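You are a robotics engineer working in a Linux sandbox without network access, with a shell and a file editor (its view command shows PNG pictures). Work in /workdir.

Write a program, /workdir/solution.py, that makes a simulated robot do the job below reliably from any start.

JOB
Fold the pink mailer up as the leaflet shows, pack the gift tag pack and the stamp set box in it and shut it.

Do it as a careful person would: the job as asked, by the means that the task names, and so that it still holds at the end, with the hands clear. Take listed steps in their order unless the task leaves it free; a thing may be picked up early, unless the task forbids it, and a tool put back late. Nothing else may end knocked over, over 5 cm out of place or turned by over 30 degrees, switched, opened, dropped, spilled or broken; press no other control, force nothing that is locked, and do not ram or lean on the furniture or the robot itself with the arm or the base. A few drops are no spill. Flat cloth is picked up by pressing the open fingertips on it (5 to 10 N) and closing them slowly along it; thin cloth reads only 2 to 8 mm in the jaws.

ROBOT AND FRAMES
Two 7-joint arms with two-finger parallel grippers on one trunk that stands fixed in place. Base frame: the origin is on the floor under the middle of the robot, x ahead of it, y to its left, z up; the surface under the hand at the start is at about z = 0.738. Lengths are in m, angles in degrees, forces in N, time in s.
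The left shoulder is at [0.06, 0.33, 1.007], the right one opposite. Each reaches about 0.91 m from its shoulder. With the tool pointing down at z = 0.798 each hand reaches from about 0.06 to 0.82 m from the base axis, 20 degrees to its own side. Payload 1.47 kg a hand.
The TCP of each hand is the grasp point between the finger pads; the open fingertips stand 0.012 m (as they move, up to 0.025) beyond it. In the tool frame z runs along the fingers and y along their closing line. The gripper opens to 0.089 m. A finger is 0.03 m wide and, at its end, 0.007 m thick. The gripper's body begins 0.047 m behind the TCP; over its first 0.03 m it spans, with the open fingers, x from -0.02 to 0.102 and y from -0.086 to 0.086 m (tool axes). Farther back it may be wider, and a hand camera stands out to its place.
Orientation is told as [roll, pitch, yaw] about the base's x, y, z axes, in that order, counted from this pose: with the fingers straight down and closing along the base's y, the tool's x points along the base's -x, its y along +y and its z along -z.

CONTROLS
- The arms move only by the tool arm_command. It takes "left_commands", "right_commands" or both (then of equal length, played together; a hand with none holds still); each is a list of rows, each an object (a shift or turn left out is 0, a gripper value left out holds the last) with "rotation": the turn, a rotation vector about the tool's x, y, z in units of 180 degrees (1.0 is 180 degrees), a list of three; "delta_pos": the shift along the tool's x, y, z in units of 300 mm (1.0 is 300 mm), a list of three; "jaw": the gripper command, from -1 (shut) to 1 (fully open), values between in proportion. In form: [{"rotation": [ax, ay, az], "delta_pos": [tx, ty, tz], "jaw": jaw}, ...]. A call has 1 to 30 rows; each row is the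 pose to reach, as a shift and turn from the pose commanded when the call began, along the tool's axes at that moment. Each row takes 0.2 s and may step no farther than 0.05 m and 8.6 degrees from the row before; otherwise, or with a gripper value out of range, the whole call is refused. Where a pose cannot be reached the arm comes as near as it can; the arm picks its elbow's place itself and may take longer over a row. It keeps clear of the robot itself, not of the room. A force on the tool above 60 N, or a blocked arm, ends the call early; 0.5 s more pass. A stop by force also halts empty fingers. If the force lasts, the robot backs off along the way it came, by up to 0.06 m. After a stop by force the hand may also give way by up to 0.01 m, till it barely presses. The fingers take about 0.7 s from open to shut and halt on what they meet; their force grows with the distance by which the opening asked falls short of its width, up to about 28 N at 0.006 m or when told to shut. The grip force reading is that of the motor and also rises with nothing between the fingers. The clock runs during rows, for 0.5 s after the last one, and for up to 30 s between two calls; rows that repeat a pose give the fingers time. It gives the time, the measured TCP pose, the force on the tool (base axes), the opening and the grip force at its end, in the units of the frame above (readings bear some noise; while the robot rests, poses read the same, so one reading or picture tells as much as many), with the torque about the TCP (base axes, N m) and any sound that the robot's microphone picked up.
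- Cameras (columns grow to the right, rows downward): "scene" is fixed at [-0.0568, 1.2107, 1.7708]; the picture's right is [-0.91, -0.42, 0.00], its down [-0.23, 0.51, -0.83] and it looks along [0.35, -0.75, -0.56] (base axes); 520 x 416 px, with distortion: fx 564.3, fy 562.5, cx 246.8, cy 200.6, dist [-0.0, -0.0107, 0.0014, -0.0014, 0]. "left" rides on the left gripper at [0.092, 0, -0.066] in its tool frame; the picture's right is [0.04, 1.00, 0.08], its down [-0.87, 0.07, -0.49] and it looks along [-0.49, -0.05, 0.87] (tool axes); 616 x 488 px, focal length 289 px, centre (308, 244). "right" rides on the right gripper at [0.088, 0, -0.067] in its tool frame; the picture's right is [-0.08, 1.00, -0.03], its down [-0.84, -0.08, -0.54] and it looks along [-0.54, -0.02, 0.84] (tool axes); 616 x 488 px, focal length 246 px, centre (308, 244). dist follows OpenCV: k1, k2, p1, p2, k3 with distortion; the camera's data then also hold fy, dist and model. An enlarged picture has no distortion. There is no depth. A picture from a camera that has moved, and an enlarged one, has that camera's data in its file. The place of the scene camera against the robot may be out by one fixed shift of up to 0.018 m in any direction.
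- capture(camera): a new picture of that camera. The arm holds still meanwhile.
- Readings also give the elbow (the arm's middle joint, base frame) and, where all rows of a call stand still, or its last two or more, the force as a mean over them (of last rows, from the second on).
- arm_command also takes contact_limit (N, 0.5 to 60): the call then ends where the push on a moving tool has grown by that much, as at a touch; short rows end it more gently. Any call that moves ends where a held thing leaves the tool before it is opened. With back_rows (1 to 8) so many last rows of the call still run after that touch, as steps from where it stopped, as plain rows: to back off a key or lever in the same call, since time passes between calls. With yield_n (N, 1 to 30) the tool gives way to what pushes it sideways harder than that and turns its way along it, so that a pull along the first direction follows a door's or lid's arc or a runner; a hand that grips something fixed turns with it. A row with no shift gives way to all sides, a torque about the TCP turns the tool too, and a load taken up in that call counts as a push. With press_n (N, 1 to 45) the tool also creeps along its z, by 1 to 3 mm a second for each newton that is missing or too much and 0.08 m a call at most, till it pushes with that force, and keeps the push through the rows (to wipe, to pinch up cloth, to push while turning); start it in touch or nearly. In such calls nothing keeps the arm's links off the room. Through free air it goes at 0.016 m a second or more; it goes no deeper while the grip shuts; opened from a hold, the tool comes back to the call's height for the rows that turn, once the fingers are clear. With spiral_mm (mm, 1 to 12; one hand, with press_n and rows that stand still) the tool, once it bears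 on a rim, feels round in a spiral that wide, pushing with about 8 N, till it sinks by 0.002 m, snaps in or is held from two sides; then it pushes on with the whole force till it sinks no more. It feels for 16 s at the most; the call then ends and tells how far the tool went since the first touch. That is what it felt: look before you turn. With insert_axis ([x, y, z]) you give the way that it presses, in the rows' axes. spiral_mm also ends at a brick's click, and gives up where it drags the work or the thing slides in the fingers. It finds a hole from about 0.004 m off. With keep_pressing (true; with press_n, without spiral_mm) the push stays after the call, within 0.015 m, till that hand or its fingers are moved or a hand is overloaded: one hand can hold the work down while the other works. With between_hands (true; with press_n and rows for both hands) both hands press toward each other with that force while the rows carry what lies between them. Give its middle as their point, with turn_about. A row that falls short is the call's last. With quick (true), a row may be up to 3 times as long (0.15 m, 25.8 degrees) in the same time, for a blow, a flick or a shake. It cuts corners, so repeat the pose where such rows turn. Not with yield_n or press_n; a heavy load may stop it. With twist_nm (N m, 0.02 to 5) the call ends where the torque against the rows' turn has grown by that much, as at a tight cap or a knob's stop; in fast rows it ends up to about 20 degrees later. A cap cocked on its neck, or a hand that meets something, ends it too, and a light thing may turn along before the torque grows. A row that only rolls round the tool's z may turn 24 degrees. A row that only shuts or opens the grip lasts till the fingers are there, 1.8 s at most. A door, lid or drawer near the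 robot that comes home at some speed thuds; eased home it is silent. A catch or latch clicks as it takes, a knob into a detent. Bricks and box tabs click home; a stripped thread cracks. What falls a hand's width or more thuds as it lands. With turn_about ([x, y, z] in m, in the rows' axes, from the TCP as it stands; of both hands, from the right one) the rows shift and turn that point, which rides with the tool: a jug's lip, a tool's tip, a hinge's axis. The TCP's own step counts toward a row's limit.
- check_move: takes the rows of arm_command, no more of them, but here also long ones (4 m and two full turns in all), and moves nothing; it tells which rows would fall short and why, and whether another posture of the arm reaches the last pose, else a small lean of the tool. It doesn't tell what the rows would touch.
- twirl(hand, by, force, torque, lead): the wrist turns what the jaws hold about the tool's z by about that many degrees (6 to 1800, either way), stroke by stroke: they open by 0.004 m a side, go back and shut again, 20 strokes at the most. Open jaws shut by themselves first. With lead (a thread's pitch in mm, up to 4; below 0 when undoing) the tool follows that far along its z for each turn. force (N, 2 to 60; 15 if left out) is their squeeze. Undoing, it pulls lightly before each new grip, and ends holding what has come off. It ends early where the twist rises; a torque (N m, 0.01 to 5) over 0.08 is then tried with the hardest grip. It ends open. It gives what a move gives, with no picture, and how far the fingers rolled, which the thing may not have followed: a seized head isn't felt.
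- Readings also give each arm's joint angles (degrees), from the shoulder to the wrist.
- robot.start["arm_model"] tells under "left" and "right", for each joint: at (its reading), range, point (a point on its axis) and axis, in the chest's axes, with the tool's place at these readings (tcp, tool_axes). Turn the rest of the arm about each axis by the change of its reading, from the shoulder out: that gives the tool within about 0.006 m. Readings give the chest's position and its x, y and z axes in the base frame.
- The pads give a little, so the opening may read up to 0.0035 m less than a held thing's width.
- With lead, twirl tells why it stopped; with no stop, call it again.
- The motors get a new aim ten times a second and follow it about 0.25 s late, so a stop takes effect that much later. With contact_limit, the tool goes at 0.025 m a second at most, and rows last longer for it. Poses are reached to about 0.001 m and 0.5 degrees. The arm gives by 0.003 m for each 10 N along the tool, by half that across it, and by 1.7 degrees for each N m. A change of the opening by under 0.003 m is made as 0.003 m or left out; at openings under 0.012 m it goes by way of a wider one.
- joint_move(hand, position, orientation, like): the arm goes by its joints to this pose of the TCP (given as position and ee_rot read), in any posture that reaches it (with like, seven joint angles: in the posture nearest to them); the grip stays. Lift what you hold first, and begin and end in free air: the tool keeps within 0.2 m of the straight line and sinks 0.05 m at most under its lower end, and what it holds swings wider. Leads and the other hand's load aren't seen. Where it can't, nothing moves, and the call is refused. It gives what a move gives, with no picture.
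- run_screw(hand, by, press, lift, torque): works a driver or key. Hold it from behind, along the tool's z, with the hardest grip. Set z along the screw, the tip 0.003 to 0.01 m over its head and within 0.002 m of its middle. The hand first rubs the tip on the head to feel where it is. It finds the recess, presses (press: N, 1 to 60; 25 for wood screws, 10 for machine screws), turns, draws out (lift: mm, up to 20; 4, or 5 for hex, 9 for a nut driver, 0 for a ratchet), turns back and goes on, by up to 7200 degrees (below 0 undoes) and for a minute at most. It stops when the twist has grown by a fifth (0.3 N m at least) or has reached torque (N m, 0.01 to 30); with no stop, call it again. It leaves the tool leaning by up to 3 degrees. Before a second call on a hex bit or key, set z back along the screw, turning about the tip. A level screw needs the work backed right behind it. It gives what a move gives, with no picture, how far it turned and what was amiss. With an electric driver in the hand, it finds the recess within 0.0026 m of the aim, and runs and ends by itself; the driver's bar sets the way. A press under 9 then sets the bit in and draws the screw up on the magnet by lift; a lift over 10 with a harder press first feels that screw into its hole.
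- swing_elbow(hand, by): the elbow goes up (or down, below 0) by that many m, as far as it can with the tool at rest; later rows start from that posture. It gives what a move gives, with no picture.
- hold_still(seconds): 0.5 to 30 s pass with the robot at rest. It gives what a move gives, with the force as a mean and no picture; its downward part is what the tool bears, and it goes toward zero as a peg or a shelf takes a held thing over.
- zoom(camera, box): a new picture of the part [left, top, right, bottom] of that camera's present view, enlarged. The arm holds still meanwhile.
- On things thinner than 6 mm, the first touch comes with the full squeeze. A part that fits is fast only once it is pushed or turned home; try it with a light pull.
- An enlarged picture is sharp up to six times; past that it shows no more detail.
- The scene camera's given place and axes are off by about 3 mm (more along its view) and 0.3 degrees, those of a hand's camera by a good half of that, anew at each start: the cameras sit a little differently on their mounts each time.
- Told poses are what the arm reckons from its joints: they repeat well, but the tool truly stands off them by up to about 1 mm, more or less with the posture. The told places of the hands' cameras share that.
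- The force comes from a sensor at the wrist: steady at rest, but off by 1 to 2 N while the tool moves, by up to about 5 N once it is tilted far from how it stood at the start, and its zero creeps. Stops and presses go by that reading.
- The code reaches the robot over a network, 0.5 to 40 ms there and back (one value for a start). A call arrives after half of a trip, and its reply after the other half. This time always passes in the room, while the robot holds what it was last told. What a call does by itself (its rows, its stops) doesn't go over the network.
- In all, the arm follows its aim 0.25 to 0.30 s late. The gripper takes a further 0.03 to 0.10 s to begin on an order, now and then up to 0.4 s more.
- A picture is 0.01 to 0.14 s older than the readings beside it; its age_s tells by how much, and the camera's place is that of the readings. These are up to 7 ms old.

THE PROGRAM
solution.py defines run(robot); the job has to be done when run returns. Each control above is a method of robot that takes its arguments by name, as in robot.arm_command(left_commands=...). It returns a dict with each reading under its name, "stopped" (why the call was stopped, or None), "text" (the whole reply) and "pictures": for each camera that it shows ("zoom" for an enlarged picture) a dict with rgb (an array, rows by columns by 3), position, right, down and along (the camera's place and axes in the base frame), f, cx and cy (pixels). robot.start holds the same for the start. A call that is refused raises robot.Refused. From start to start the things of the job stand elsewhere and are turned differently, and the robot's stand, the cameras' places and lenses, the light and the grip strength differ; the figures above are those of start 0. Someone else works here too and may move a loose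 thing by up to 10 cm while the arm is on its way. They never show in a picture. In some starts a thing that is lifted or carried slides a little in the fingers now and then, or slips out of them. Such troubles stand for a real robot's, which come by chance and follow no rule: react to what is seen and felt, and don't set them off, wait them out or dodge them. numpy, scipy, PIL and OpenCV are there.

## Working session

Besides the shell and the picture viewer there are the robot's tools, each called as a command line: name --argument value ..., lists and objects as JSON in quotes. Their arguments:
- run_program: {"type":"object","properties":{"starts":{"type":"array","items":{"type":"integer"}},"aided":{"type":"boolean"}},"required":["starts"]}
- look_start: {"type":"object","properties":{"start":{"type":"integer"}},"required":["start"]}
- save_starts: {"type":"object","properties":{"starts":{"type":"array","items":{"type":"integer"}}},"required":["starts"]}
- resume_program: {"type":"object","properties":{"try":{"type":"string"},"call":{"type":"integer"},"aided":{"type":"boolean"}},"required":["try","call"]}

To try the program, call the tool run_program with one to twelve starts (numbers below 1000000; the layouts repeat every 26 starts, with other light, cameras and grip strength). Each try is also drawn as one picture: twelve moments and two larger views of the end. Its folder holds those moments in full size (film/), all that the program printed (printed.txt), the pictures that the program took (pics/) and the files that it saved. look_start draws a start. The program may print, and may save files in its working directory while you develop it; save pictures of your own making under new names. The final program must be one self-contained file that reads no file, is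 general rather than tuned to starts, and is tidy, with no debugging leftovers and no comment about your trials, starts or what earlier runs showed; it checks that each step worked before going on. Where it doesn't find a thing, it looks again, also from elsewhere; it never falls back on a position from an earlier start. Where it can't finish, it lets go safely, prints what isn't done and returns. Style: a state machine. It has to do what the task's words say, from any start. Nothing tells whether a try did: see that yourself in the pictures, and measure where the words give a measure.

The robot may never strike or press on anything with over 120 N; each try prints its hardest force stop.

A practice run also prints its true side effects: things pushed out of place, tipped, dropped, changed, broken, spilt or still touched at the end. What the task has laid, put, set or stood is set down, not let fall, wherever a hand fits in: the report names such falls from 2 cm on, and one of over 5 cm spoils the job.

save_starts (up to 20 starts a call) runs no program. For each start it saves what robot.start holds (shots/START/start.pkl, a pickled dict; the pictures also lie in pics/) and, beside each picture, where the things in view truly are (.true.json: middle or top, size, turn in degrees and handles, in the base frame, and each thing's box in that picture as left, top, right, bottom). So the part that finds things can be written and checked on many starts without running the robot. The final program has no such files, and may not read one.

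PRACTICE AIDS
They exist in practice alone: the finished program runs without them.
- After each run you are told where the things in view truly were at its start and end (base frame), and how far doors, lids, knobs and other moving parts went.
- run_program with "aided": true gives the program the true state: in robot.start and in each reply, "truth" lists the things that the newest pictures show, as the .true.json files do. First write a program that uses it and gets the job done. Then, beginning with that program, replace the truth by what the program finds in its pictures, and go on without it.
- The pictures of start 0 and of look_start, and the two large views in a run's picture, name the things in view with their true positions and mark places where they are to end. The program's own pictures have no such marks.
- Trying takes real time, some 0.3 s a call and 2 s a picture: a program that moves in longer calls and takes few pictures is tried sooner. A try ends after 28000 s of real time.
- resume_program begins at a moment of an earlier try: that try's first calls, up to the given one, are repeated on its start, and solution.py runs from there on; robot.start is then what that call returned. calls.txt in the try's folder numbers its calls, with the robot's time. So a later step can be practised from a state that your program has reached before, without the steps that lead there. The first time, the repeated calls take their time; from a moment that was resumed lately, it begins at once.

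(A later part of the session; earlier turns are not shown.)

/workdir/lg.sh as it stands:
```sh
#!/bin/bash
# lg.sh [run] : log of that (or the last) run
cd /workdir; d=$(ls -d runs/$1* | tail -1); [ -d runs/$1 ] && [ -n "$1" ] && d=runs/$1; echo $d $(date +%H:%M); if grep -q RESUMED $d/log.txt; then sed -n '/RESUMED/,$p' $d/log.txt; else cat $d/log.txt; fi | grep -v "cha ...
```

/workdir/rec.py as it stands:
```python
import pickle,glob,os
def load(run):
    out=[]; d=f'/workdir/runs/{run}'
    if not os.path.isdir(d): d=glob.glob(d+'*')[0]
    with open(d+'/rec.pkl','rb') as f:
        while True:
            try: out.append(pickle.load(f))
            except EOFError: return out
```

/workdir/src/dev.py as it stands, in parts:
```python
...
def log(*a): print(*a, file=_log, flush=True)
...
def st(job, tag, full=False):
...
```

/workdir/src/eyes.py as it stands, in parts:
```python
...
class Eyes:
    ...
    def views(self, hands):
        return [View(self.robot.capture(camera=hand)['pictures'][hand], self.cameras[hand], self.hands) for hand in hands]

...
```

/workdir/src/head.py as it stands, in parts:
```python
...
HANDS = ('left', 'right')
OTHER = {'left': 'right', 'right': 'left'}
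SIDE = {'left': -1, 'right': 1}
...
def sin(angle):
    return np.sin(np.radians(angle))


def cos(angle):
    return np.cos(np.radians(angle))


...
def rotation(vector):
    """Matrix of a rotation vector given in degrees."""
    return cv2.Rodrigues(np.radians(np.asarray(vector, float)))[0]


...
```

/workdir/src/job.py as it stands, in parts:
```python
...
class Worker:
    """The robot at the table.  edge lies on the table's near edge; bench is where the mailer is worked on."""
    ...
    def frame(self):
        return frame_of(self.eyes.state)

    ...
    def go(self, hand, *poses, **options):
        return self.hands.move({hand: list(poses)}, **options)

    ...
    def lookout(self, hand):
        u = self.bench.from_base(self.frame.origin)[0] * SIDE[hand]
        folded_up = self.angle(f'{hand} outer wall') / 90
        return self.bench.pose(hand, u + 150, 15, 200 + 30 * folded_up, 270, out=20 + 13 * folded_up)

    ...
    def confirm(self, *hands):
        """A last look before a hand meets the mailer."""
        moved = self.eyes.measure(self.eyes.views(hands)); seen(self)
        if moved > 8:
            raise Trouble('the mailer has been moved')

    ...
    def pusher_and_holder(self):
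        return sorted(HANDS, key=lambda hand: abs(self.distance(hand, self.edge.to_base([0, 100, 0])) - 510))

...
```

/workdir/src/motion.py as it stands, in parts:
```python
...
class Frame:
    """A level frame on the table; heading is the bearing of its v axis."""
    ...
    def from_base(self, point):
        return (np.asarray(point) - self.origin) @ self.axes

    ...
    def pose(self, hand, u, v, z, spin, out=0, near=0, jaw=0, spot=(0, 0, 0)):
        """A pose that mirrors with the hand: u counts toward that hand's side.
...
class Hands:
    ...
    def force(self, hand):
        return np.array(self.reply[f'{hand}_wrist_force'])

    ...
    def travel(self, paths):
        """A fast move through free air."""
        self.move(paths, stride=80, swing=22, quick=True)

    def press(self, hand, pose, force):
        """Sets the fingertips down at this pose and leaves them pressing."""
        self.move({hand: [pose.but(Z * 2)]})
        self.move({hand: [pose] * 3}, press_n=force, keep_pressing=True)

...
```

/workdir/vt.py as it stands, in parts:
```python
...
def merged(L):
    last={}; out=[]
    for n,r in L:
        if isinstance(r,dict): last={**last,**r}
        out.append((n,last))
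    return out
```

```bash
cd /workdir && cat > fk.py <<'EOF'
from vt import *
def chain(start,r,h):
    M=start['arm_model'][h]; q=np.array(r[h+'_joint angles'])-np.array(M['at'])
    R=np.eye(3); t=np.zeros(3); P=[]
    for i in range(7):
        p=np.array(M['point'][i])*1000; a=np.array(M['axis'][i]); P.append(R@p+t)
        Ri=rotation(a*q[i]); t=R@(p-Ri@p)+t; R=R@Ri
    P.append(R@(np.array(M['tcp'])*1000)+t)
    C=np.array(r['chest axes']); return np.array(P)@C+np.array(r['chest position'])*1000
if __name__=='__main__':
    run=sys.argv[1]; L=merged(load(run)); start=L[0][1]
    txt=open(f'runs/{run}/log.txt').read(); import re
    m=re.search(r'edge \[(.*?)\] (\S+)',txt); E=Frame([float(x) for x in m.group(1).split()],float(m.group(2)))
    tags={int(a):b for a,b in re.findall(r'^#(\d+) \d+s (\S+ ?[a-z]*)',txt,re.M)}
    lim=float(sys.argv[2]) if len(sys.argv)>2 else 380
    for k,(n,r) in enumerate(L):
        if n=='capture': continue
        for h in HANDS:
            P=E.from_base(chain(start,r,h)); P[:,0]*=SIDE[h]
            if P[2:,0].max()>lim: print(k,h[0],tags.get(k,''),'elb',P[3].round().astype(int),'wr',P[5].round().astype(int),'fl',P[6].round().astype(int),np.round(r[h+'_joint angles']).astype(int))
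    print('shoulders',[E.from_base(chain(start,start,h)[1]).round() for h in HANDS])
EOF
python3 fk.py 043_start0 420 | tail -30; python3 fk.py 043_start1 400 | tail -50
```

```text
166 r TROUBLE fold elb [ 496 -154  500] wr [321  95 324] fl [253 169 254] [ 84 -39 -87 145 -10  33  46]
167 r  elb [ 496 -154  500] wr [321  95 324] fl [253 169 254] [ 84 -39 -87 145 -10  33  46]
168 r  elb [ 496 -154  500] wr [321  95 324] fl [253 169 254] [ 84 -39 -87 145 -10  33  46]
169 r  elb [ 496 -154  500] wr [321  95 324] fl [253 169 254] [ 84 -39 -87 145 -10  33  46]
170 r  elb [ 496 -154  500] wr [321  95 324] fl [253 169 254] [ 84 -39 -87 145 -10  33  46]
171 r  elb [ 496 -154  500] wr [321  95 324] fl [253 169 254] [ 84 -39 -87 145 -10  33  46]
172 r  elb [ 496 -154  500] wr [321  95 324] fl [253 169 254] [ 84 -39 -87 145 -10  33  46]
173 r  elb [ 496 -154  500] wr [321  95 324] fl [253 169 254] [ 84 -39 -87 145 -10  33  46]
174 r  elb [ 496 -154  500] wr [321  95 324] fl [253 169 254] [ 84 -39 -87 145 -10  33  46]
175 r  elb [ 502 -178  500] wr [338  94 350] fl [270 169 279] [ 76 -40 -81 144  -9  39  46]
176 r  elb [ 494 -182  508] wr [336  93 357] fl [269 168 285] [ 75 -38 -79 144  -6  40  43]
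177 r  elb [ 499 -201  506] wr [353  94 382] fl [286 168 310] [ 69 -39 -74 142  -6  46  43]
178 r  elb [ 502 -215  504] wr [365  92 401] fl [299 167 329] [ 65 -40 -71 140  -6  49  44]
179 r  elb [ 501 -223  504] wr [367  92 429] fl [299 167 359] [ 63 -41 -66 138  -5  54  45]
189 r TROUBLE fold elb [ 490 -136  498] wr [328  95 289] fl [269 170 211] [ 90 -38 -97 146   4  29   7]
190 r  elb [ 490 -136  498] wr [329  95 289] fl [270 170 211] [ 90 -38 -97 146   4  29   7]
191 r  elb [ 490 -136  498] wr [328  95 289] fl [269 170 211] [ 90 -38 -97 146   4  29   7]
192 r  elb [ 490 -136  498] wr [329  95 289] fl [270 170 211] [ 90 -38 -97 146   4  29   7]
193 r  elb [ 490 -136  498] wr [329  95 289] fl [270 170 211] [ 90 -38 -97 146   4  29   7]
194 r  elb [ 490 -136  498] wr [329  95 289] fl [270 170 211] [ 90 -38 -97 146   4  29   7]
195 r  elb [ 490 -136  498] wr [329  95 289] fl [270 170 211] [ 90 -38 -97 146   4  29   7]
196 r  elb [ 490 -136  498] wr [329  95 289] fl [270 170 211] [ 90 -38 -97 146   4  29   7]
197 r  elb [ 490 -137  499] wr [328  95 290] fl [270 170 212] [ 89 -38 -97 146   4  29   7]
198 r  elb [ 493 -161  504] wr [346  95 313] fl [288 170 235] [ 82 -37 -91 145   4  34   7]
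199 r  elb [ 495 -184  507] wr [366  95 337] fl [308 171 259] [ 74 -37 -85 144   4  40   8]
200 r  elb [ 497 -203  508] wr [386  95 359] fl [327 171 282] [ 68 -38 -80 142   3  46   8]
201 r  elb [ 496 -210  508] wr [392  96 370] fl [333 171 292] [ 66 -38 -79 141   3  48   8]
202 r  elb [ 495 -223  509] wr [395  95 398] fl [333 171 322] [ 62 -38 -73 139   4  52  10]
203 r  elb [ 493 -232  510] wr [398  95 426] fl [333 171 353] [ 59 -39 -68 136   4  57  13]
shoulders [array([-332., -332.,  270.]), array([ 318., -218.,  270.])]
148 r lowered  elb [ 576 -111  413] wr [387 118 226] fl [309 188 161] [  85  -58 -106  144  -22   32   11]
149 r level  elb [438 -44 501] wr [226 136 288] fl [145 191 212] [ 116  -35 -106  138  -19   28   36]
158 r  elb [ 443 -194  544] wr [307 116 452] fl [244 191 376] [ 56 -27 -54 136  13  52  99]
160 r left  elb [ 443 -194  544] wr [307 116 451] fl [244 191 376] [ 56 -27 -54 136  13  52  99]
161 r  elb [ 445 -195  543] wr [307 114 451] fl [244 189 376] [ 56 -27 -54 136  13  52  98]
172 l lifted  elb [ 398 -136  470] wr [325 127 248] fl [286 191 150] [-18  39  34 112  23  43 -18]
173 l  elb [ 417 -127  450] wr [315 124 226] fl [267 187 132] [-22  44  41 112  28  40 -22]
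174 l lowered  elb [ 410 -138  466] wr [311 125 255] fl [261 189 162] [-22  40  42 112  29  43 -19]
190 r  elb [ 452 -194  540] wr [309 114 450] fl [245 189 376] [ 58 -29 -55 136  11  51 100]
193 r  elb [ 452 -194  540] wr [309 114 450] fl [245 189 376] [ 58 -29 -55 136  11  51 100]
194 r  elb [ 452 -194  540] wr [309 114 450] fl [245 189 376] [ 58 -29 -55 136  11  51 100]
196 r  elb [ 452 -194  540] wr [309 114 450] fl [245 189 376] [ 58 -29 -55 136  11  51 100]
197 r  elb [ 452 -194  540] wr [309 114 450] fl [245 189 376] [ 58 -29 -55 136  11  51 100]
198 r gripped  elb [ 452 -194  540] wr [309 114 450] fl [245 189 376] [ 58 -29 -55 136  11  51 100]
200 r above  elb [ 452 -194  540] wr [309 114 450] fl [245 189 376] [ 58 -29 -55 136  11  51 100]
203 r  elb [ 452 -194  540] wr [309 114 450] fl [245 189 376] [ 58 -29 -55 136  11  51 100]
204 r down  elb [ 452 -194  540] wr [309 114 450] fl [245 189 376] [ 58 -29 -55 136  11  51 100]
205 r  elb [ 452 -194  540] wr [309 114 450] fl [245 189 376] [ 58 -29 -55 136  11  51 100]
206 r  elb [ 452 -194  540] wr [309 114 450] fl [245 189 376] [ 58 -29 -55 136  11  51 100]
208 r  elb [ 452 -194  540] wr [310 114 450] fl [246 189 376] [ 58 -29 -55 136  11  51 100]
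211 r  elb [ 522 -203  496] wr [360 108 468] fl [320 163 366] [ 62 -44 -59 135 -38  80   9]
212 r  elb [ 507 -162  506] wr [361 111 340] fl [318 162 237] [ 72 -38 -82 145 -48  58  13]
214 r  elb [ 502 -137  505] wr [364 114 302] fl [318 164 199] [ 79 -36 -93 146 -52  51  14]
215 r  elb [ 501 -124  502] wr [365 114 282] fl [318 163 179] [ 84 -36 -99 146 -55  48  15]
216 r gripped  elb [ 501 -125  502] wr [365 114 284] fl [318 163 181] [ 84 -36 -98 146 -54  48  15]
226 r  elb [ 495 -180  516] wr [320 115 442] fl [246 187 376] [ 66 -38 -62 137  -2  50 110]
229 r  elb [ 495 -181  516] wr [321 115 442] fl [246 187 376] [ 66 -38 -62 137  -2  50 110]
232 r gripped  elb [ 495 -181  516] wr [320 115 443] fl [246 187 376] [ 66 -38 -62 137  -2  50 110]
233 r held  elb [ 451 -146  536] wr [243 121 443] fl [165 190 377] [ 79 -29 -64 134   5  44 114]
235 r  elb [ 615 -117  231] wr [320  71 261] fl [208 119 283] [ 83 -97 -91 155 -58  32 -39]
236 r tuck gripped elb [573 -23 276] wr [244  87 223] fl [129 120 255] [103 -87 -99 149 -72  14 -25]
237 r tuck folded elb [550  -7 198] wr [245 157 136] fl [128 193 123] [ 108 -101 -108  130    6   37    6]
238 r  elb [589 -50 254] wr [329 185 226] fl [214 226 216] [ 97 -92 -96 131 -13  48 -20]
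239 r  elb [ 423 -161  549] wr [236 118 446] fl [166 191 376] [ 71 -23 -58 133  15  45 106]
241 r held  elb [ 423 -162  549] wr [236 118 447] fl [166 191 377] [ 71 -23 -58 133  15  46 106]
243 r  elb [ 609 -220  167] wr [343   4 118] fl [246  80 119] [  64 -104 -128  158  -40   30  -90]
244 r wing up elb [586 -93 156] wr [267  48 115] fl [170 124 119] [  90 -107 -121  150  -38   13  -87]
245 r wing pinched elb [570 -61 154] wr [239  49 113] fl [141 125 118] [  97 -108 -120  148  -39    8  -86]
246 r  elb [569 -61 154] wr [238  49 113] fl [141 124 118] [  97 -108 -120  148  -39    8  -86]
247 r  elb [ 604 -136  169] wr [310  50 122] fl [213 126 120] [  80 -105 -120  151  -32   22  -92]
248 r  elb [ 398 -175  558] wr [229 114 452] fl [165 189 378] [ 61 -18 -49 133  22  47 101]
250 r left  elb [ 398 -175  558] wr [229 114 452] fl [165 189 378] [ 61 -18 -49 133  22  47 101]
251 r  elb [ 398 -175  558] wr [230 114 452] fl [165 189 378] [ 60 -18 -49 133  22  47 101]
260 l  elb [ 405 -142  473] wr [342  55 190] fl [245  83 119] [ -19   38   29  127   76   77 -158]
264 l  elb [ 396 -119  452] wr [310  95 187] fl [212 127 119] [ -14   43   31  118   77   73 -153]
270 r  elb [ 433 -198  548] wr [304 114 453] fl [244 189 376] [ 53 -25 -51 136  16  52  96]
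273 r  elb [ 433 -199  548] wr [305 114 453] fl [245 189 376] [ 52 -25 -51 136  16  52  96]
275 r behind  elb [ 433 -199  548] wr [305 114 453] fl [245 189 376] [ 52 -25 -51 136  16  52  96]
289 r  elb [ 400 -208  558] wr [298 113 460] fl [245 189 378] [ 39 -20 -40 135  24  55  90]
shoulders [array([-314., -339.,  268.]), array([ 330., -196.,  268.])]
```

View /workdir/runs/043_start0/film/09_204s.png

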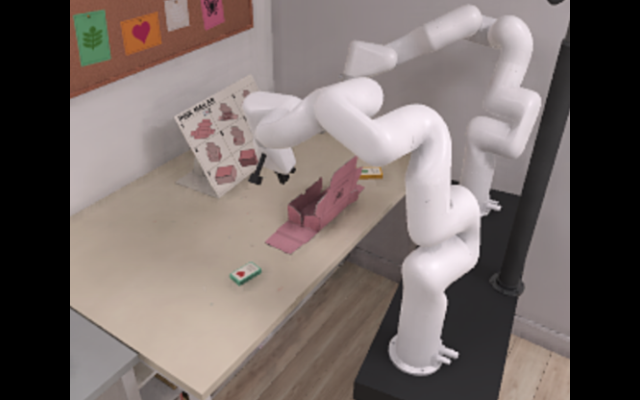

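```bash
cd /workdir; cat series.py; for r in 043_start0 043_start1 043_start2 043_start3 041_start6 037_start10; do echo $r; grep -A5 "press side" runs/$r/log.txt | cut -c1-200 | head -14; done; head -c 600 runs/043_start3/calls.txt
```

```text
import sys; sys.path.insert(0,'/workdir')
from rec import load
L=load(sys.argv[1])
for i in range(int(sys.argv[2]),min(len(L),int(sys.argv[3]))):
    r=L[i][1]
    if isinstance(r,str): continue
    t={x['name'].replace('pink mailer ',''):x for x in r.get('truth',[])}
    print(i,r.get('time_s'),*[t.get(k,{}).get('now','-') for k in sys.argv[4].split(',')],end=' | ')
043_start0
#99 142s press side R:F(5 -4 21)e(0 0 0) M(571 -92 740) -10 t0
#100 146s upright R:F(4 -3 25)e(-1 1 -0) M(573 -92 740) -11 t0 bw=71 lid=11 tf=3
#101 148s folded L:F(-0 -2 3)e(2 0 2) R:F(4 -3 25)e(-1 1 -0) M(573 -92 740) -11 t0 bw=126 lid=1 tf=1
#108 160s held 152 L:F(-2 -3 12)e(1 2 7) R:F(3 -2 23)e(-1 1 -0) M(576 -92 740) -11 t0 bw=148 lbe=-28 rbe=-28
#110 166s released R:F(3 -2 24)e(-1 1 -0) M(576 -92 740) -11 t0 bw=87 lbe=-12 rbe=-12
  #116 see bw=87/87? lbe=-13/-12 rbe=-12/-12
043_start1
#86 123s press side R:F(5 -4 22)e(0 0 0) M(560 -97 741) -12 t0
#87 127s upright R:F(4 -2 22)e(-1 -0 -0) M(562 -96 741) -13 t0 bw=72 lid=11 tf=3
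#88 130s folded L:F(-1 -1 1)e(0 -1 0) R:F(5 -3 22)e(-1 -0 -0) M(562 -96 740) -13 t0 bw=128 lid=1 tf=1
#97 144s held 151 L:F(-2 -2 12)e(0 3 10) R:F(5 -2 23)e(-1 1 -0) M(565 -97 740) -14 t0 bw=149 lbe=-32 rbe=-32
#99 149s released R:F(5 -3 24)e(-1 1 -0) M(565 -97 740) -14 t0 bw=88 lbe=-15 rbe=-15
  #105 see bw=88/88? lbe=-15/-15 rbe=-15/-15
043_start2
#99 141s press side R:F(8 -5 21)e(0 0 0) M(565 -140 746) -11 t0
#100 145s upright L:F(-1 -2 -1)e(-0 0 1) R:F(7 -4 22)e(-1 0 0) M(567 -139 746) -11 t0 bw=72 lid=11 tf=3
#101 148s folded L:F(0 -3 2)e(1 -1 0) R:F(7 -4 22)e(-1 0 0) M(567 -139 746) -11 t0 bw=128 lid=1 tf=1
#108 160s held 151 L:F(-2 -4 11)e(1 2 8) R:F(6 -3 21)e(-1 1 0) M(569 -140 746) -12 t0 bw=150 lbe=-36 rbe=-36
#110 165s released L:F(-0 -2 -1)e(1 -0 -1) R:F(7 -4 22)e(-1 1 0) M(569 -140 746) -12 t0 bw=89 lbe=-17 rbe=-17
  #116 see bw=89/89? lbe=-18/-17 rbe=-18/-17
043_start3
#66 94s press side L:F(-5 -3 21)e(0 0 0) M(536 91 746) 15 t0
#67 98s upright L:F(-5 -2 22)e(1 1 0) R:F(-1 -1 -1)e(-0 -0 0) M(539 90 746) 16 t0 bw=32 lid=62 tf=6
#68 100s folded L:F(-5 -2 22)e(1 1 0) R:F(7 3 26)e(1 8 19) M(539 90 746) 16 t0 bw=22 llw=-4 lid=141 rlw=-7 tf=1
#77 117s held 90 L:F(-5 -2 22)e(1 1 0) M(539 90 746) 16 t0 bw=16 llw=-1 lid=106 rlw=-1
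#79 125s released L:F(-6 -2 24)e(1 1 -0) M(539 90 746) 16 t0 lid=78
  #85 see bw=67/30? lbe=-52/0 rbe=-50/0 mis0.09
--
#90 138s press side L:F(-6 -3 22)e(-0 0 0) M(541 86 746) 16 t0 bw=9
#91 142s upright L:F(-5 -3 24)e(0 -0 0) M(541 86 746) 16 t0 bw=10 lid=85
#92 145s TROUBLE fold_back_wall>go>move: the right hand fell short of its place L:F(-5 -2 23)e(0 -0 0) R:F(6 6 27)e(0 0 0) M(541 86 746) 16 t0 bw=22 fw=87 lbe=0 lfe=-13 liw=0 llw=-5 low=0 lwt=-0 lid=1
  #110 see mis0.08
  #113 see ERR(-4 0 0) 0 mis0.09
#114 169s gripped 2.9 M(529 87 746) 14 t0 fw=70 lid=88 rlw=-10 tf=-1
041_start6
#62 93s press side L:F(-5 -5 22)e(0 0 0) M(506 222 739) 16 t0
#63 97s upright L:F(-4 -3 22)e(1 1 -0) M(508 221 739) 16 t0 bw=70 lid=12 tf=3
#64 100s folded L:F(-5 -3 22)e(1 1 -0) R:F(1 -2 3)e(-0 -1 1) M(508 221 739) 16 t0 bw=125 lid=2 tf=1
#71 112s held 152 L:F(-5 -2 23)e(1 1 -0) R:F(2 -1 11)e(-0 3 7) M(512 223 739) 17 t0 bw=148 lbe=-28 rbe=-28
#73 118s released L:F(-5 -2 24)e(1 1 -0) M(512 223 739) 17 t0 bw=87 lbe=-12 rbe=-12
  #79 see bw=88/87? lbe=-12/-12 rbe=-13/-12
037_start10
#90 136s press side R:F(7 -3 17)e(0 -0 0) M(632 145 742) 9 t0 fw=91
#92 141s upright L:F(-0 -1 1)e(2 -1 0) R:F(8 -3 20)e(-1 1 0) M(634 146 743) 8 t0 bw=72 lid=10 tf=3
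#93 144s folded L:F(0 -0 3)e(1 0 -0) R:F(8 -4 20)e(-2 1 0) M(634 146 742) 8 t0 bw=130 lid=1 tf=1
#98 154s held 152 L:F(-2 -4 11)e(0 0 6) R:F(9 -4 21)e(-2 1 0) M(634 146 742) 8 t0 bw=151 lbe=-38 lid=-2 rbe=-38
#100 160s released R:F(9 -4 21)e(-2 1 0) M(634 146 742) 8 t0 bw=89 lbe=-18 rbe=-18
  #106 look z=740 x=634 y=146 heading=8 rbe=-18 lbe=-18 rfe=-30 fw=91 lfe=-30
1 2.8 s arm_command
2 2.8 s capture
3 2.9 s capture
4 6.5 s arm_command
5 6.5 s capture
6 6.6 s capture
7 10.3 s arm_command
8 10.3 s capture
9 10.4 s capture
10 11.8 s arm_command
11 11.8 s capture
12 11.9 s capture
13 14.2 s arm_command
14 14.2 s capture
15 14.2 s capture
16 15.7 s arm_command
17 16.9 s arm_command
18 18.5 s arm_command
19 20.7 s arm_command
20 27.3 s arm_command
21 28.9 s arm_command
22 30.1 s arm_command
23 32.1 s arm_command
24 32.1 s capture
25 32.1 s capture
26 34.2 s arm_command
27 34.3 s capture
28 34.3 s capture
29 35.8 s arm_command
30 38.0 s arm_command
31 41.6 s a
```

```bash
cd /workdir && cat > x.sh <<'EOF'
#!/bin/bash
# x.sh PATCH [try call] : dev build with a patch file on top
cd /workdir; ./mk.sh "src/head.py src/dev.py src/motion.py src/model.py src/vision.py src/eyes.py src/job.py src/machine.py $1" $2 $3
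EOF
chmod +x x.sh; cat > src/x.py <<'EOF'

def _f(self):
    pusher, holder = self.pusher_and_holder()
    def tip(v, z, u=-30, near=50): return self.frame.pose(pusher, u, v, z, 180, near=near, spot=(15, 0, 0))
    def arc(angle):
        radius = np.interp(angle, [20, 50, 82, 92, 105, 115, 125], [210, 195, 185, 150, 100, 70, 50])
        return tip(-54 - radius * cos(angle), 1.5 + radius * sin(angle), np.interp(angle, [90, 115], [-30, -50]), np.interp(angle, [40, 85, 100, 130], [33, 50, 50, 26]))
    def hold(z, u=164): return self.frame.pose(holder, u, 8, z, 270, out=35, jaw=55, spot=(15, 0, 0))
    self.hands.travel({pusher: [tip(-240, 110, 60, 33), tip(-286, 60, near=33)], holder: [hold(130), *[hold(90)] * 3]})
    self.confirm(*HANDS)
    self.hands.press(holder, hold(3), 22); st(self, 'press side')
    self.go(pusher, tip(-283, -15, near=33), arc(-4.5)); st(self,'under')
    for a in range(2, 60, 6):
        self.go(pusher, arc(a), arc(a), arc(a)); st(self, 'a%d %s' % (a, self.hands.force(pusher) @ self.frame.axes))
        if a in (14,26): self.eyes.views([holder])
    raise RuntimeError('end')
Worker.fold_back_wall = _f
EOF
./x.sh src/x.py 043_start3 66
```

```text
(no output)
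```

resume_program --try "043_start3" --call 66 --aided true

```text
start 3: the program ran to its end; ended at 113 s after 13 calls; force stops 0; side effects: swap box flap is still touched; swap box right inner is still touched; picture: runs/044_start3/film.png
truly, at the start (base frame, m): pink mailer middle [0.525, 0.125, 0.746], turned -121.0 degrees; gift tag pack middle [0.447, 0.398, 0.753], turned -24.0 degrees; pink mailer inside top [0.529, 0.123, 0.747], turned -121.0 degrees; stamp set box middle [0.597, -0.212, 0.753], turned -97.0 degrees; pink mailer right inner wall middle [0.429, -0.034, 0.746], turned to 0.0 degrees (shut 90.0, open 0.0); pink mailer right back ear middle [0.54, -0.011, 0.746], turned to 0.0 degrees (shut 90.0, open 0.0); pink mailer right wall top middle [0.446, -0.005, 0.746], turned to 0.0 degrees (shut 90.0, open 0.0); pink mailer left front ear middle [0.51, 0.261, 0.746], turned to -0.0 degrees (shut 90.0, open 0.0); pink mailer right outer wall middle [0.464, 0.024, 0.746], turned to -0.0 degrees (shut 90.0, open 0.0); pink mailer right lid wing middle [0.617, -0.046, 0.746], turned to 0.0 degrees (shut 90.0, open 0.0); glue bottle middle [0.441, 0.562, 0.832], turned -147.0 degrees; pink mailer left wall top middle [0.604, 0.256, 0.746], turned to 0.0 degrees (shut 90.0, open 0.0); pink mailer left inner wall middle [0.621, 0.285, 0.746], turned to 0.0 degrees (shut 90.0, open 0.0); pink mailer left outer wall middle [0.587, 0.227, 0.746], turned to -0.0 degrees (shut 90.0, open 0.0); pink mailer front wall middle [0.453, 0.169, 0.746], turned to 0.0 degrees (shut 90.0, open 0.0); pink mailer right front ear middle [0.398, 0.075, 0.746], turned to -0.0 degrees (shut 90.0, open 0.0)
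truly, at the end (base frame, m): pink mailer middle [0.539, 0.09, 0.746], turned 106.0 degrees; gift tag pack middle [0.447, 0.398, 0.753], turned -24.0 degrees; pink mailer inside top [0.535, 0.089, 0.748], turned 106.0 degrees; stamp set box middle [0.597, -0.212, 0.753], turned -97.0 degrees; pink mailer right wall top middle [0.498, 0.237, 0.746], turned to 0.0 degrees (shut 90.0, open 0.0); pink mailer right inner wall middle [0.489, 0.269, 0.746], turned to 0.4 degrees (shut 90.0, open 0.0); pink mailer right outer wall middle [0.507, 0.205, 0.746], turned to -0.6 degrees (shut 90.0, open 0.0); pink mailer tuck flap middle [0.384, 0.047, 0.891], turned to 5.4 degrees (shut 90.0, open 0.0); pink mailer right front ear middle [0.569, 0.211, 0.775], turned to -13.0 degrees (shut 90.0, open 0.0); pink mailer right back ear middle [0.432, 0.173, 0.758], turned to 0.4 degrees (shut 90.0, open 0.0); pink mailer lid middle [0.413, 0.055, 0.817], turned to 44.2 degrees (shut 90.0, open 0.0); pink mailer right lid wing middle [0.386, 0.15, 0.818], turned to 0.4 degrees (shut 90.0, open 0.0); pink mailer front wall middle [0.593, 0.105, 0.776], turned to 86.6 degrees (shut 90.0, open 0.0); pink mailer left lid wing middle [0.439, -0.041, 0.817], turned to 0.0 degrees (shut 90.0, open 0.0); pink mailer back wall middle [0.46, 0.068, 0.758], turned to 22.3 degrees (shut 90.0, open 0.0); pink mailer left back ear middle [0.491, -0.036, 0.757], turned to 0.5 degrees (shut 90.0, open 0.0)
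truly, parts that move: pink mailer right inner wall turns from 90 (shut) to 0 (open) degrees: 0 at the start, 0 to 1 on the way, 0.4 at the end; pink mailer right back ear turns from 90 (shut) to 0 (open) degrees: 0 at the start, 0 to 0.4 on the way, 0.4 at the end; pink mailer right wall top turns from 90 (shut) to 0 (open) degrees: 0 at the start, -0.4 to 0.9 on the way, 0 at the end; pink mailer left front ear turns from 90 (shut) to 0 (open) degrees: -0 at the start, -27.9 to -0 on the way, -13 at the end; pink mailer right outer wall turns from 90 (shut) to 0 (open) degrees: -0 at the start, -1.4 to 0.7 on the way, -0.6 at the end; pink mailer right lid wing turns from 90 (shut) to 0 (open) degrees: 0 at the start, 0 to 0.4 on the way, 0.4 at the end; pink mailer left wall top turns from 90 (shut) to 0 (open) degrees: 0 at the start, 0 to 0 on the way, -0 at the end; pink mailer left inner wall turns from 90 (shut) to 0 (open) degrees: 0 at the start, 0 to 0 on the way, 0 at the end
```

```bash
cd /workdir && ./lg.sh | cut -c1-160
```

```text
runs/044_start3 09:35
=== RESUMED
#66 94s press side L:F(-5 -3 21) M(536 91 746) 15
#67 100s under L:F(-6 -3 23)e(1 0 0) M(537 91 746) 15
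#68 102s a2 [0.2 -1.7 0.8] L:F(-6 -3 23)e(1 0 0) R:F(0 -2 -1)e(0 -1 1) M(537 91 746) 15 bw=3 lid=2
#69 103s a8 [ 0.1 -2.2 0.6] L:F(-5 -2 22)e(1 0 0) R:F(0 -2 -1) M(537 91 746) 15 bw=6 lid=5
#70 104s a14 [0.4 -1.6 0.8] L:F(-5 -2 22)e(1 1 0) R:F(0 -2 -1) M(537 91 747) 15 bw=9 lid=8 tf=2
#72 105s a20 [0.6 -1.2 0.9] L:F(-5 -2 22)e(1 1 0) R:F(-1 -1 -1) M(538 90 749) 15 bw=12 lid=10
#73 106s a26 [0.1 -3.  0.4] L:F(-5 -2 22)e(1 1 0) R:F(0 -3 0) M(538 90 747) 15 t1 bw=15 lid=14 tf=5
#75 108s a32 [0.4 -2.8 0.1] L:F(-5 -2 22)e(1 1 0) R:F(0 -3 0)e(0 -1 0) M(538 90 747) 16 lid=21
#76 109s a38 [0.2 -2.7  0. ] L:F(-5 -2 22)e(1 1 0) R:F(0 -3 0) M(538 90 746) 16 bw=17 lid=28
#77 110s a44 [-1.2 -1.2 0.8] L:F(-5 -2 22)e(1 1 0) R:F(-1 -1 -1)e(0 1 0) M(539 90 746) 16 lid=34
#78 111s a50 [-1.  -1.4 0.2] L:F(-5 -2 22)e(1 1 0) R:F(-1 -1 0)e(1 1 1) M(539 90 746) 16 bw=20 lid=40
#79 113s a56 [0.9 -1.2 0.8] L:F(-5 -2 22)e(1 1 0) R:F(-1 -1 -1) M(539 90 746) 16 bw=22 lid=44
EXC RuntimeError('end') ['run:1364', 'run:1305', 'on_back_wall:1244', '_f:1331']
real time 32
```

```bash
cd /workdir && python3 - <<'EOF'
s=open('src/x.py').read()
s=s.replace("[20, 50, 82, 92, 105, 115, 125], [210, 195, 185, 150, 100, 70, 50]","[0, 30, 60, 82, 92, 105, 115, 125], [207, 210, 209, 185, 150, 100, 70, 50]")
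s=s.replace("[40, 85, 100, 130], [33, 50, 50, 26]","[30, 65, 100, 130], [33, 50, 50, 26]")
s=s.replace("range(2, 60, 6)","range(8, 125, 8)").replace("        if a in (14,26): self.eyes.views([holder])\n","")
open('src/x.py','w').write(s)
EOF
./x.sh src/x.py 043_start3 66
```

```text
(no output)
```

resume_program --try "043_start3" --call 66 --aided true

```text
start 3: the program ran to its end; ended at 120 s after 16 calls; force stops 0; side effects: swap box back is still touched; swap box right inner is still touched; picture: runs/045_start3/film.png
truly, at the start (base frame, m): pink mailer middle [0.525, 0.125, 0.746], turned -121.0 degrees; gift tag pack middle [0.447, 0.398, 0.753], turned -24.0 degrees; pink mailer inside top [0.529, 0.123, 0.747], turned -121.0 degrees; stamp set box middle [0.597, -0.212, 0.753], turned -97.0 degrees; pink mailer right inner wall middle [0.429, -0.034, 0.746], turned to 0.0 degrees (shut 90.0, open 0.0); pink mailer right back ear middle [0.54, -0.011, 0.746], turned to 0.0 degrees (shut 90.0, open 0.0); pink mailer right wall top middle [0.446, -0.005, 0.746], turned to 0.0 degrees (shut 90.0, open 0.0); pink mailer left front ear middle [0.51, 0.261, 0.746], turned to -0.0 degrees (shut 90.0, open 0.0); pink mailer right outer wall middle [0.464, 0.024, 0.746], turned to -0.0 degrees (shut 90.0, open 0.0); pink mailer right lid wing middle [0.617, -0.046, 0.746], turned to 0.0 degrees (shut 90.0, open 0.0); glue bottle middle [0.441, 0.562, 0.832], turned -147.0 degrees; pink mailer left wall top middle [0.604, 0.256, 0.746], turned to 0.0 degrees (shut 90.0, open 0.0); pink mailer left inner wall middle [0.621, 0.285, 0.746], turned to 0.0 degrees (shut 90.0, open 0.0); pink mailer left outer wall middle [0.587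, 0.227, 0.746], turned to -0.0 degrees (shut 90.0, open 0.0); pink mailer front wall middle [0.453, 0.169, 0.746], turned to 0.0 degrees (shut 90.0, open 0.0); pink mailer right front ear middle [0.398, 0.075, 0.746], turned to -0.0 degrees (shut 90.0, open 0.0)
truly, at the end (base frame, m): pink mailer middle [0.539, 0.09, 0.746], turned 106.0 degrees; gift tag pack middle [0.447, 0.398, 0.753], turned -24.0 degrees; pink mailer inside top [0.535, 0.089, 0.747], turned 106.0 degrees; stamp set box middle [0.597, -0.212, 0.753], turned -97.0 degrees; pink mailer right wall top middle [0.498, 0.237, 0.746], turned to -0.4 degrees (shut 90.0, open 0.0); pink mailer right inner wall middle [0.489, 0.269, 0.746], turned to 0.4 degrees (shut 90.0, open 0.0); pink mailer right outer wall middle [0.507, 0.205, 0.746], turned to 0.0 degrees (shut 90.0, open 0.0); pink mailer right back ear middle [0.471, 0.184, 0.772], turned to 0.4 degrees (shut 90.0, open 0.0); pink mailer back wall middle [0.501, 0.079, 0.773], turned to 117.2 degrees (shut 90.0, open 0.0); pink mailer right front ear middle [0.569, 0.211, 0.775], turned to -13.0 degrees (shut 90.0, open 0.0); pink mailer right lid wing middle [0.511, 0.186, 0.847], turned to 0.4 degrees (shut 90.0, open 0.0); pink mailer lid middle [0.538, 0.09, 0.846], turned to 1.2 degrees (shut 90.0, open 0.0); pink mailer front wall middle [0.593, 0.105, 0.776], turned to 86.6 degrees (shut 90.0, open 0.0); pink mailer tuck flap middle [0.575, 0.1, 0.916], turned to 1.1 degrees (shut 90.0, open 0.0); pink mailer left lid wing middle [0.565, -0.006, 0.847], turned to 0.0 degrees (shut 90.0, open 0.0); pink mailer left back ear middle [0.529, -0.025, 0.772], turned to 0.5 degrees (shut 90.0, open 0.0)
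truly, parts that move: pink mailer right inner wall turns from 90 (shut) to 0 (open) degrees: 0 at the start, 0 to 1.4 on the way, 0.4 at the end; pink mailer right back ear turns from 90 (shut) to 0 (open) degrees: 0 at the start, 0 to 0.4 on the way, 0.4 at the end; pink mailer right wall top turns from 90 (shut) to 0 (open) degrees: 0 at the start, -0.4 to 1.3 on the way, -0.4 at the end; pink mailer left front ear turns from 90 (shut) to 0 (open) degrees: -0 at the start, -13 to -0 on the way, -13 at the end; pink mailer right outer wall turns from 90 (shut) to 0 (open) degrees: -0 at the start, -2.2 to 0.1 on the way, 0 at the end; pink mailer right lid wing turns from 90 (shut) to 0 (open) degrees: 0 at the start, 0 to 0.4 on the way, 0.4 at the end; pink mailer left wall top turns from 90 (shut) to 0 (open) degrees: 0 at the start, 0 to 0 on the way, 0 at the end; pink mailer left inner wall turns from 90 (shut) to 0 (open) degrees: 0 at the start, 0 to 0 on the way, 0 at the end
```

```bash
cd /workdir && ./lg.sh | sed 's/L:F([^)]*)e([^)]*)//' | cut -c1-160
```

```text
runs/045_start3 09:37
=== RESUMED
#66 94s press side L:F(-5 -3 21) M(536 91 746) 15
#67 100s under  M(537 91 746) 15
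#68 102s a8 [0.2 -1.4 0.6]  R:F(0 -1 -1) M(538 90 746) 15 bw=6 lid=5
#69 103s a16 [ 0.1 0.3 -1.3]  M(538 90 748) 15 bw=10 lid=9 tf=2
#70 104s a24 [-1.1 0.3 -1.5]  R:F(-1 0 -2) M(538 90 750) 15 t1 bw=15 low=-2 lid=12
#71 106s a32 [0.6 -1.5 -1.1]  R:F(-1 -1 -1) M(538 90 750) 15 t1 bw=21 tf=4
#72 107s a40 [0.6 0.8 -1.5]  R:F(-1 -1 -2)e(0 -1 0) M(538 90 750) 16 bw=28
#73 108s a48 [-1.2 0.6 -1.5]  R:F(-1 -1 -2)e(0 -1 0) M(538 90 748) 16 bw=36
#74 109s a56 [0.4 -1.3 0.7]  R:F(0 -1 -1)e(-1 -1 1) M(538 90 747) 16 bw=45 low=0
#75 110s a64 [-1.2 0.8 0.3]  R:F(-1 -1 0)e(1 0 0) M(538 90 747) 16 bw=54
#76 112s a72 [0.7 0.8  0. ]  M(539 90 746) 16 bw=62
#77 113s a80 [0.6 -1.3 0.3]  M(539 90 746) 16 bw=71 lid=11
#78 114s a88 [ 0.3 -1.1  3.4]  R:F(0 -1 3)e(-1 1 1) M(539 90 746) 16 bw=81 tf=2
#79 116s a96 [-1.  0.8 0.4]  R:F(-1 -1 0)e(0 -1 -2) M(539 90 746) 16 bw=90 lid=8
#80 118s a104 [ 0.1 -1.2  0.8]  M(539 90 746) 16 bw=100 lid=6
#81 119s a112 [-1.6 -1.9  0. ]  R:F(-2 -2 0)e(-1 0 0) M(539 90 746) 16 bw=109 lid=4
#82 120s a120 [ 0.7 -1.7  1.8]  R:F(1 -2 2)e(1 0 0) M(539 90 746) 16 bw=117 lid=1
EXC RuntimeError('end') ['run:1363', 'run:1305', 'on_back_wall:1244', '_f:1330']
real time 44
```

```bash
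cd /workdir && python3 series.py 045_start3 67 83 "back wall,lid"; python3 sheet.py 044_start3 71 74 2 0.8 2>&1 | tail -3; cat sheet.py
```

```text
67 100.5 0.0 0.0 | 68 101.9 6.2 5.4 | 69 103.2 10.3 8.7 | 70 104.3 14.6 12.3 | 71 105.5 20.8 13.6 | 72 106.7 28.3 13.5 | 73 107.9 36.4 13.4 | 74 109.2 44.7 13.3 | 75 110.5 53.6 12.3 | 76 111.7 62.5 11.6 | 77 112.9 71.2 10.9 | 78 114.3 80.7 10.0 | 79 116.5 90.0 7.8 | 80 117.9 99.8 6.1 | 81 119.1 109.1 3.7 | 82 120.3 117.2 1.2 |     sheet([label(p['rgb'], '%d%s' % (i, c[0])) for i in eval(sys.argv[2]) for c, p in R[i][1]['pictures'].items()], int(sys.argv[3]), scale=float(sys.argv[4]))
                                                        ~~~~^^^^^^^^^^^^^
TypeError: 'int' object is not iterable
import sys, cv2, numpy as np
from rec import load
def sheet(ims, cols, path='pics/m.png', scale=1):
    ims = [cv2.resize(i, None, fx=scale, fy=scale, interpolation=cv2.INTER_AREA) for i in ims]; h, w = ims[0].shape[:2]; ims = [cv2.resize(i, (w, h)) for i in ims]
    ims += [ims[0] * 0] * (-len(ims) % cols)
    cv2.imwrite(path, np.vstack([np.hstack(ims[i:i + cols]) for i in range(0, len(ims), cols)])[..., ::-1])
def label(im, t): im = np.ascontiguousarray(im).copy(); cv2.putText(im, t, (8, 34), 0, 1.1, (255, 255, 0), 3); return im
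if __name__ == '__main__':
    R = load(sys.argv[1]); caps = [i for i, (n, r) in enumerate(R) if n == 'capture']
    if len(sys.argv) < 3: print(' '.join('%d%s' % (i, list(R[i][1]['pictures'])[0][0]) for i in caps)); sys.exit()
    sheet([label(p['rgb'], '%d%s' % (i, c[0])) for i in eval(sys.argv[2]) for c, p in R[i][1]['pictures'].items()], int(sys.argv[3]), scale=float(sys.argv[4]))
```

```bash
cd /workdir && python3 sheet.py 043_start3; python3 sheet.py 044_start3 "[71,74]" 2 0.8; cp pics/m.png pics/m1.png; python3 sheet.py 043_start3 "[84,85]" 2 0.8; python3 -c "
import cv2,numpy as np
cv2.imwrite('pics/m2.png',np.vstack([cv2.imread('pics/m1.png'),cv2.imread('pics/m.png')]))"
```

```text
2l 3r 5l 6r 8l 9r 11l 12r 14l 15r 24l 25r 27l 28r 34l 35r 37l 38r 50l 51r 54l 55r 60l 61r 63l 64r 84l 85r 87l 88r 109l 110r 112l 113r 116r 125l 126r 128l 129r 132r 141l 142r
```

View /workdir/pics/m2.png

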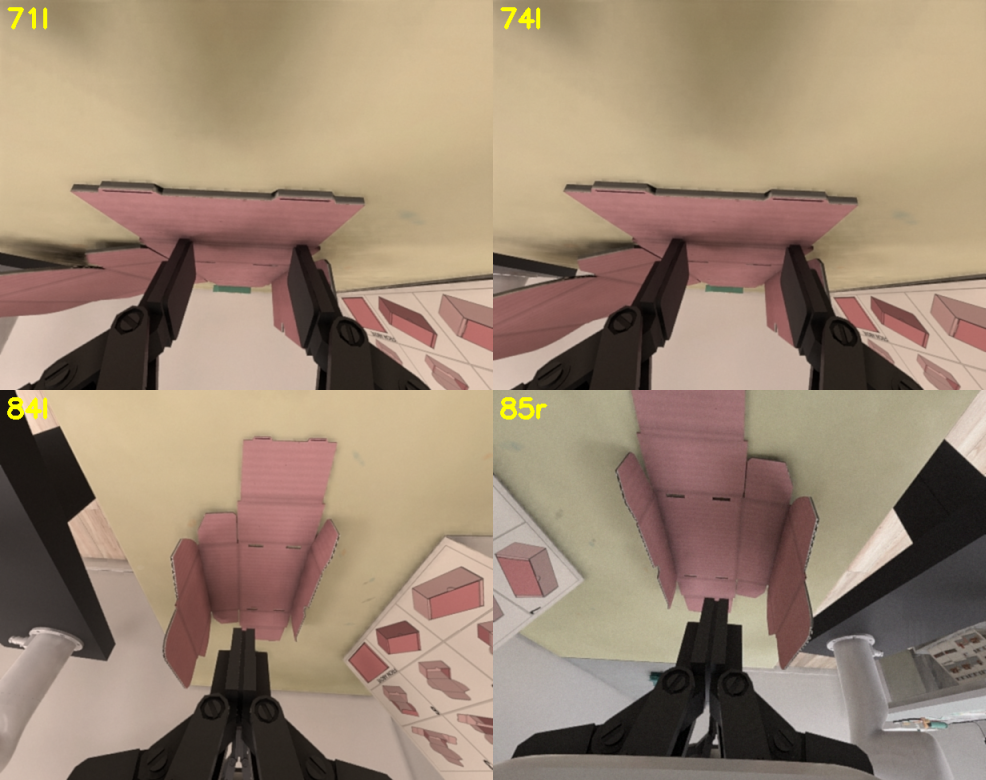

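```bash
cd /workdir
python3 - <<'EOF'
s=open('src/job.py').read()
s=s.replace("[20, 50, 82, 92, 105, 115, 125], [210, 195, 185, 150, 100, 70, 50]","[0, 30, 60, 82, 92, 105, 115, 125], [204, 207, 206, 185, 150, 100, 70, 50]")
s=s.replace("[40, 85, 100, 130], [33, 50, 50, 26]","[30, 65, 100, 130], [33, 50, 50, 26]")
open('src/job.py','w').write(s)
EOF
cat > src/x.py <<'EOF'

def J(self, h): r=self.hands.reply; log('   ', h, np.round(r[h+'_joint angles']), self.edge.from_base(np.array(r[h+'_elbow'])*1000).round(), r['time_s'], r['text'].split('\n')[0][:200])
_hold = Worker.hold
def _h(self, hand, aside=0):
    _hold(self, hand, aside)
    if CALL[0] >= 142:
        p = OTHER[hand]; J(self, p); J(self, hand)
        for by in (0.3, 0.3):
            try: self.hands.reply = self.hands.robot.swing_elbow(hand=p, by=by); J(self, p); st(self,'swung')
            except self.hands.robot.Refused as e: log('refused', e)
        def tip(u, v, z=24): return self.frame.pose(p, u, v, z, 180, out=np.interp(u, [110, 160], [55, 42]))
        self.hands.travel({p: [tip(160, 0, 60)]}); J(self, p)
        self.hands.travel({p: [self.lookout(p)]}); J(self, p)
        self.hands.travel({p: [self.frame.pose(p, 234, 4, 70, 180, out=36, near=-5)]}); J(self, p)
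        self.hands.reply = self.hands.robot.swing_elbow(hand=p, by=.3); J(self, p)
        self.hands.travel({p: [self.lookout(p)]}); J(self, p)
        raise RuntimeError('end')
Worker.hold = _h
EOF
./x.sh src/x.py 043_start0 142
```

```text
(no output)
```

resume_program --try "043_start0" --call 142 --aided true

```text
start 0: the program ran to its end; ended at 226 s after 7 calls; force stops 0; side effects: swap box front is still touched; picture: runs/046_start0/film.png
truly, at the start (base frame, m): pink mailer middle [0.609, -0.11, 0.74], turned 74.0 degrees; gift tag pack middle [0.43, -0.35, 0.747], turned -62.0 degrees; pink mailer inside top [0.606, -0.109, 0.741], turned 74.0 degrees; stamp set box middle [0.556, 0.264, 0.747], turned -21.0 degrees; pink mailer right lid wing middle [0.475, 0.032, 0.74], turned to 0.0 degrees (shut 90.0, open 0.0); pink mailer left lid wing middle [0.421, -0.16, 0.74], turned to 0.0 degrees (shut 90.0, open 0.0); pink mailer left back ear middle [0.5, -0.192, 0.74], turned to 0.0 degrees (shut 90.0, open 0.0); pink mailer right back ear middle [0.559, 0.017, 0.74], turned to 0.0 degrees (shut 90.0, open 0.0); pink mailer left inner wall middle [0.559, -0.289, 0.74], turned to 0.0 degrees (shut 90.0, open 0.0); pink mailer left wall top middle [0.568, -0.257, 0.74], turned to 0.0 degrees (shut 90.0, open 0.0); pink mailer left outer wall middle [0.577, -0.224, 0.74], turned to -0.0 degrees (shut 90.0, open 0.0); pink mailer tuck flap middle [0.372, -0.043, 0.74], turned to -0.0 degrees (shut 90.0, open 0.0); pink mailer lid middle [0.448, -0.064, 0.74], turned to -0.0 degrees (shut 90.0, open 0.0); pink mailer back wall middle [0.528, -0.087, 0.74], turned to -0.0 degrees (shut 90.0, open 0.0); pink mailer right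 inner wall middle [0.66, 0.069, 0.74], turned to 0.0 degrees (shut 90.0, open 0.0); pink mailer right wall top middle [0.651, 0.037, 0.74], turned to 0.0 degrees (shut 90.0, open 0.0)
truly, at the end (base frame, m): pink mailer middle [0.492, -0.083, 0.74], turned 80.0 degrees; gift tag pack middle [0.426, -0.371, 0.747], turned -62.0 degrees; pink mailer inside top [0.488, -0.082, 0.742], turned 80.0 degrees; stamp set box middle [0.556, 0.264, 0.747], turned -21.0 degrees; pink mailer front wall middle [0.546, -0.092, 0.77], turned to 87.7 degrees (shut 90.0, open 0.0); pink mailer right front ear middle [0.538, -0.003, 0.77], turned to 85.6 degrees (shut 90.0, open 0.0); pink mailer right back ear middle [0.471, 0.011, 0.773], turned to 81.1 degrees (shut 90.0, open 0.0); pink mailer right outer wall middle [0.513, 0.034, 0.74], turned to 0.0 degrees (shut 90.0, open 0.0); pink mailer back wall middle [0.433, -0.072, 0.77], turned to 78.9 degrees (shut 90.0, open 0.0); pink mailer right wall top middle [0.519, 0.068, 0.74], turned to 0.9 degrees (shut 90.0, open 0.0); pink mailer left front ear middle [0.536, -0.199, 0.769], turned to -21.7 degrees (shut 90.0, open 0.0); pink mailer lid middle [0.417, -0.069, 0.851], turned to 0.7 degrees (shut 90.0, open 0.0); pink mailer left lid wing middle [0.4, -0.167, 0.852], turned to 0.3 degrees (shut 90.0, open 0.0); pink mailer right lid wing middle [0.435, 0.028, 0.852], turned to 0.0 degrees (shut 90.0, open 0.0); pink mailer right inner wall middle [0.524, 0.1, 0.741], turned to 0.2 degrees (shut 90.0, open 0.0); pink mailer left outer wall middle [0.47, -0.2, 0.74], turned to 0.2 degrees (shut 90.0, open 0.0)
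truly, parts that move: pink mailer right lid wing turns from 90 (shut) to 0 (open) degrees: 0 at the start, 0 to 0 on the way, 0 at the end; pink mailer left lid wing turns from 90 (shut) to 0 (open) degrees: 0 at the start, 0 to 0.3 on the way, 0.3 at the end; pink mailer left back ear turns from 90 (shut) to 0 (open) degrees: 0 at the start, -27.8 to 0.4 on the way, -12.1 at the end; pink mailer right back ear turns from 90 (shut) to 0 (open) degrees: 0 at the start, -27.8 to 146.9 on the way, 81.1 at the end; pink mailer left inner wall turns from 90 (shut) to 0 (open) degrees: 0 at the start, 0 to 0.4 on the way, 0.3 at the end; pink mailer left wall top turns from 90 (shut) to 0 (open) degrees: 0 at the start, -0.4 to 0 on the way, -0.3 at the end; pink mailer left outer wall turns from 90 (shut) to 0 (open) degrees: -0 at the start, -0 to 0.4 on the way, 0.2 at the end; pink mailer tuck flap turns from 90 (shut) to 0 (open) degrees: -0 at the start, -0 to 3.2 on the way, 1.2 at the end
```

```bash
cd /workdir && ./lg.sh | cut -c1-300
```

```text
runs/046_start0 09:45
=== RESUMED
    right [ 74. -27. -65. 132.  -7.  53. 114.] [ 437. -183.  539.] 209.9 time_s: 209.9
    left [32. 39.  0. 95. 28. 44. 93.] [-246. -124.  464.] 209.9 time_s: 209.9
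    right [ 37. -13. -32. 132.  16.  54.  96.] [ 352. -211.  564.] 218.4 time_s: 218.4
#143 218s swung L:F(0 0 4)e(0 -1 0) M(492 -83 740) -10 right hand out of reach, approached as far as the arm can: row 1
    right [ 37. -13. -32. 132.  16.  54.  96.] [ 353. -212.  564.] 219.2 time_s: 219.2
#144 219s swung L:F(0 -1 3)e(0 -1 0) M(492 -82 740) -10 right hand out of reach, approached as far as the arm can: row 1
    right [ 41.  11. -49. 141.  69.  56. -51.] [ 273. -131.  549.] 220.8 time_s: 220.8
    right [ 33. -12. -28. 132.  16.  54.  97.] [ 347. -213.  564.] 222.4 time_s: 222.4
    right [ 29.  10. -46. 137.  52.  60. -42.] [ 293. -128.  551.] 224.0 time_s: 224.0
    right [ 29.  10. -46. 137.  51.  59. -41.] [ 293. -129.  551.] 224.8 time_s: 224.8
    right [ 31. -12. -27. 132.  17.  54.  95.] [ 346. -214.  564.] 226.4 time_s: 226.4
EXC RuntimeError('end') ['run:1365', 'run:1305', 'on_ears:1252', 'fold_ears:980', '_h:1332']
real time 45
```

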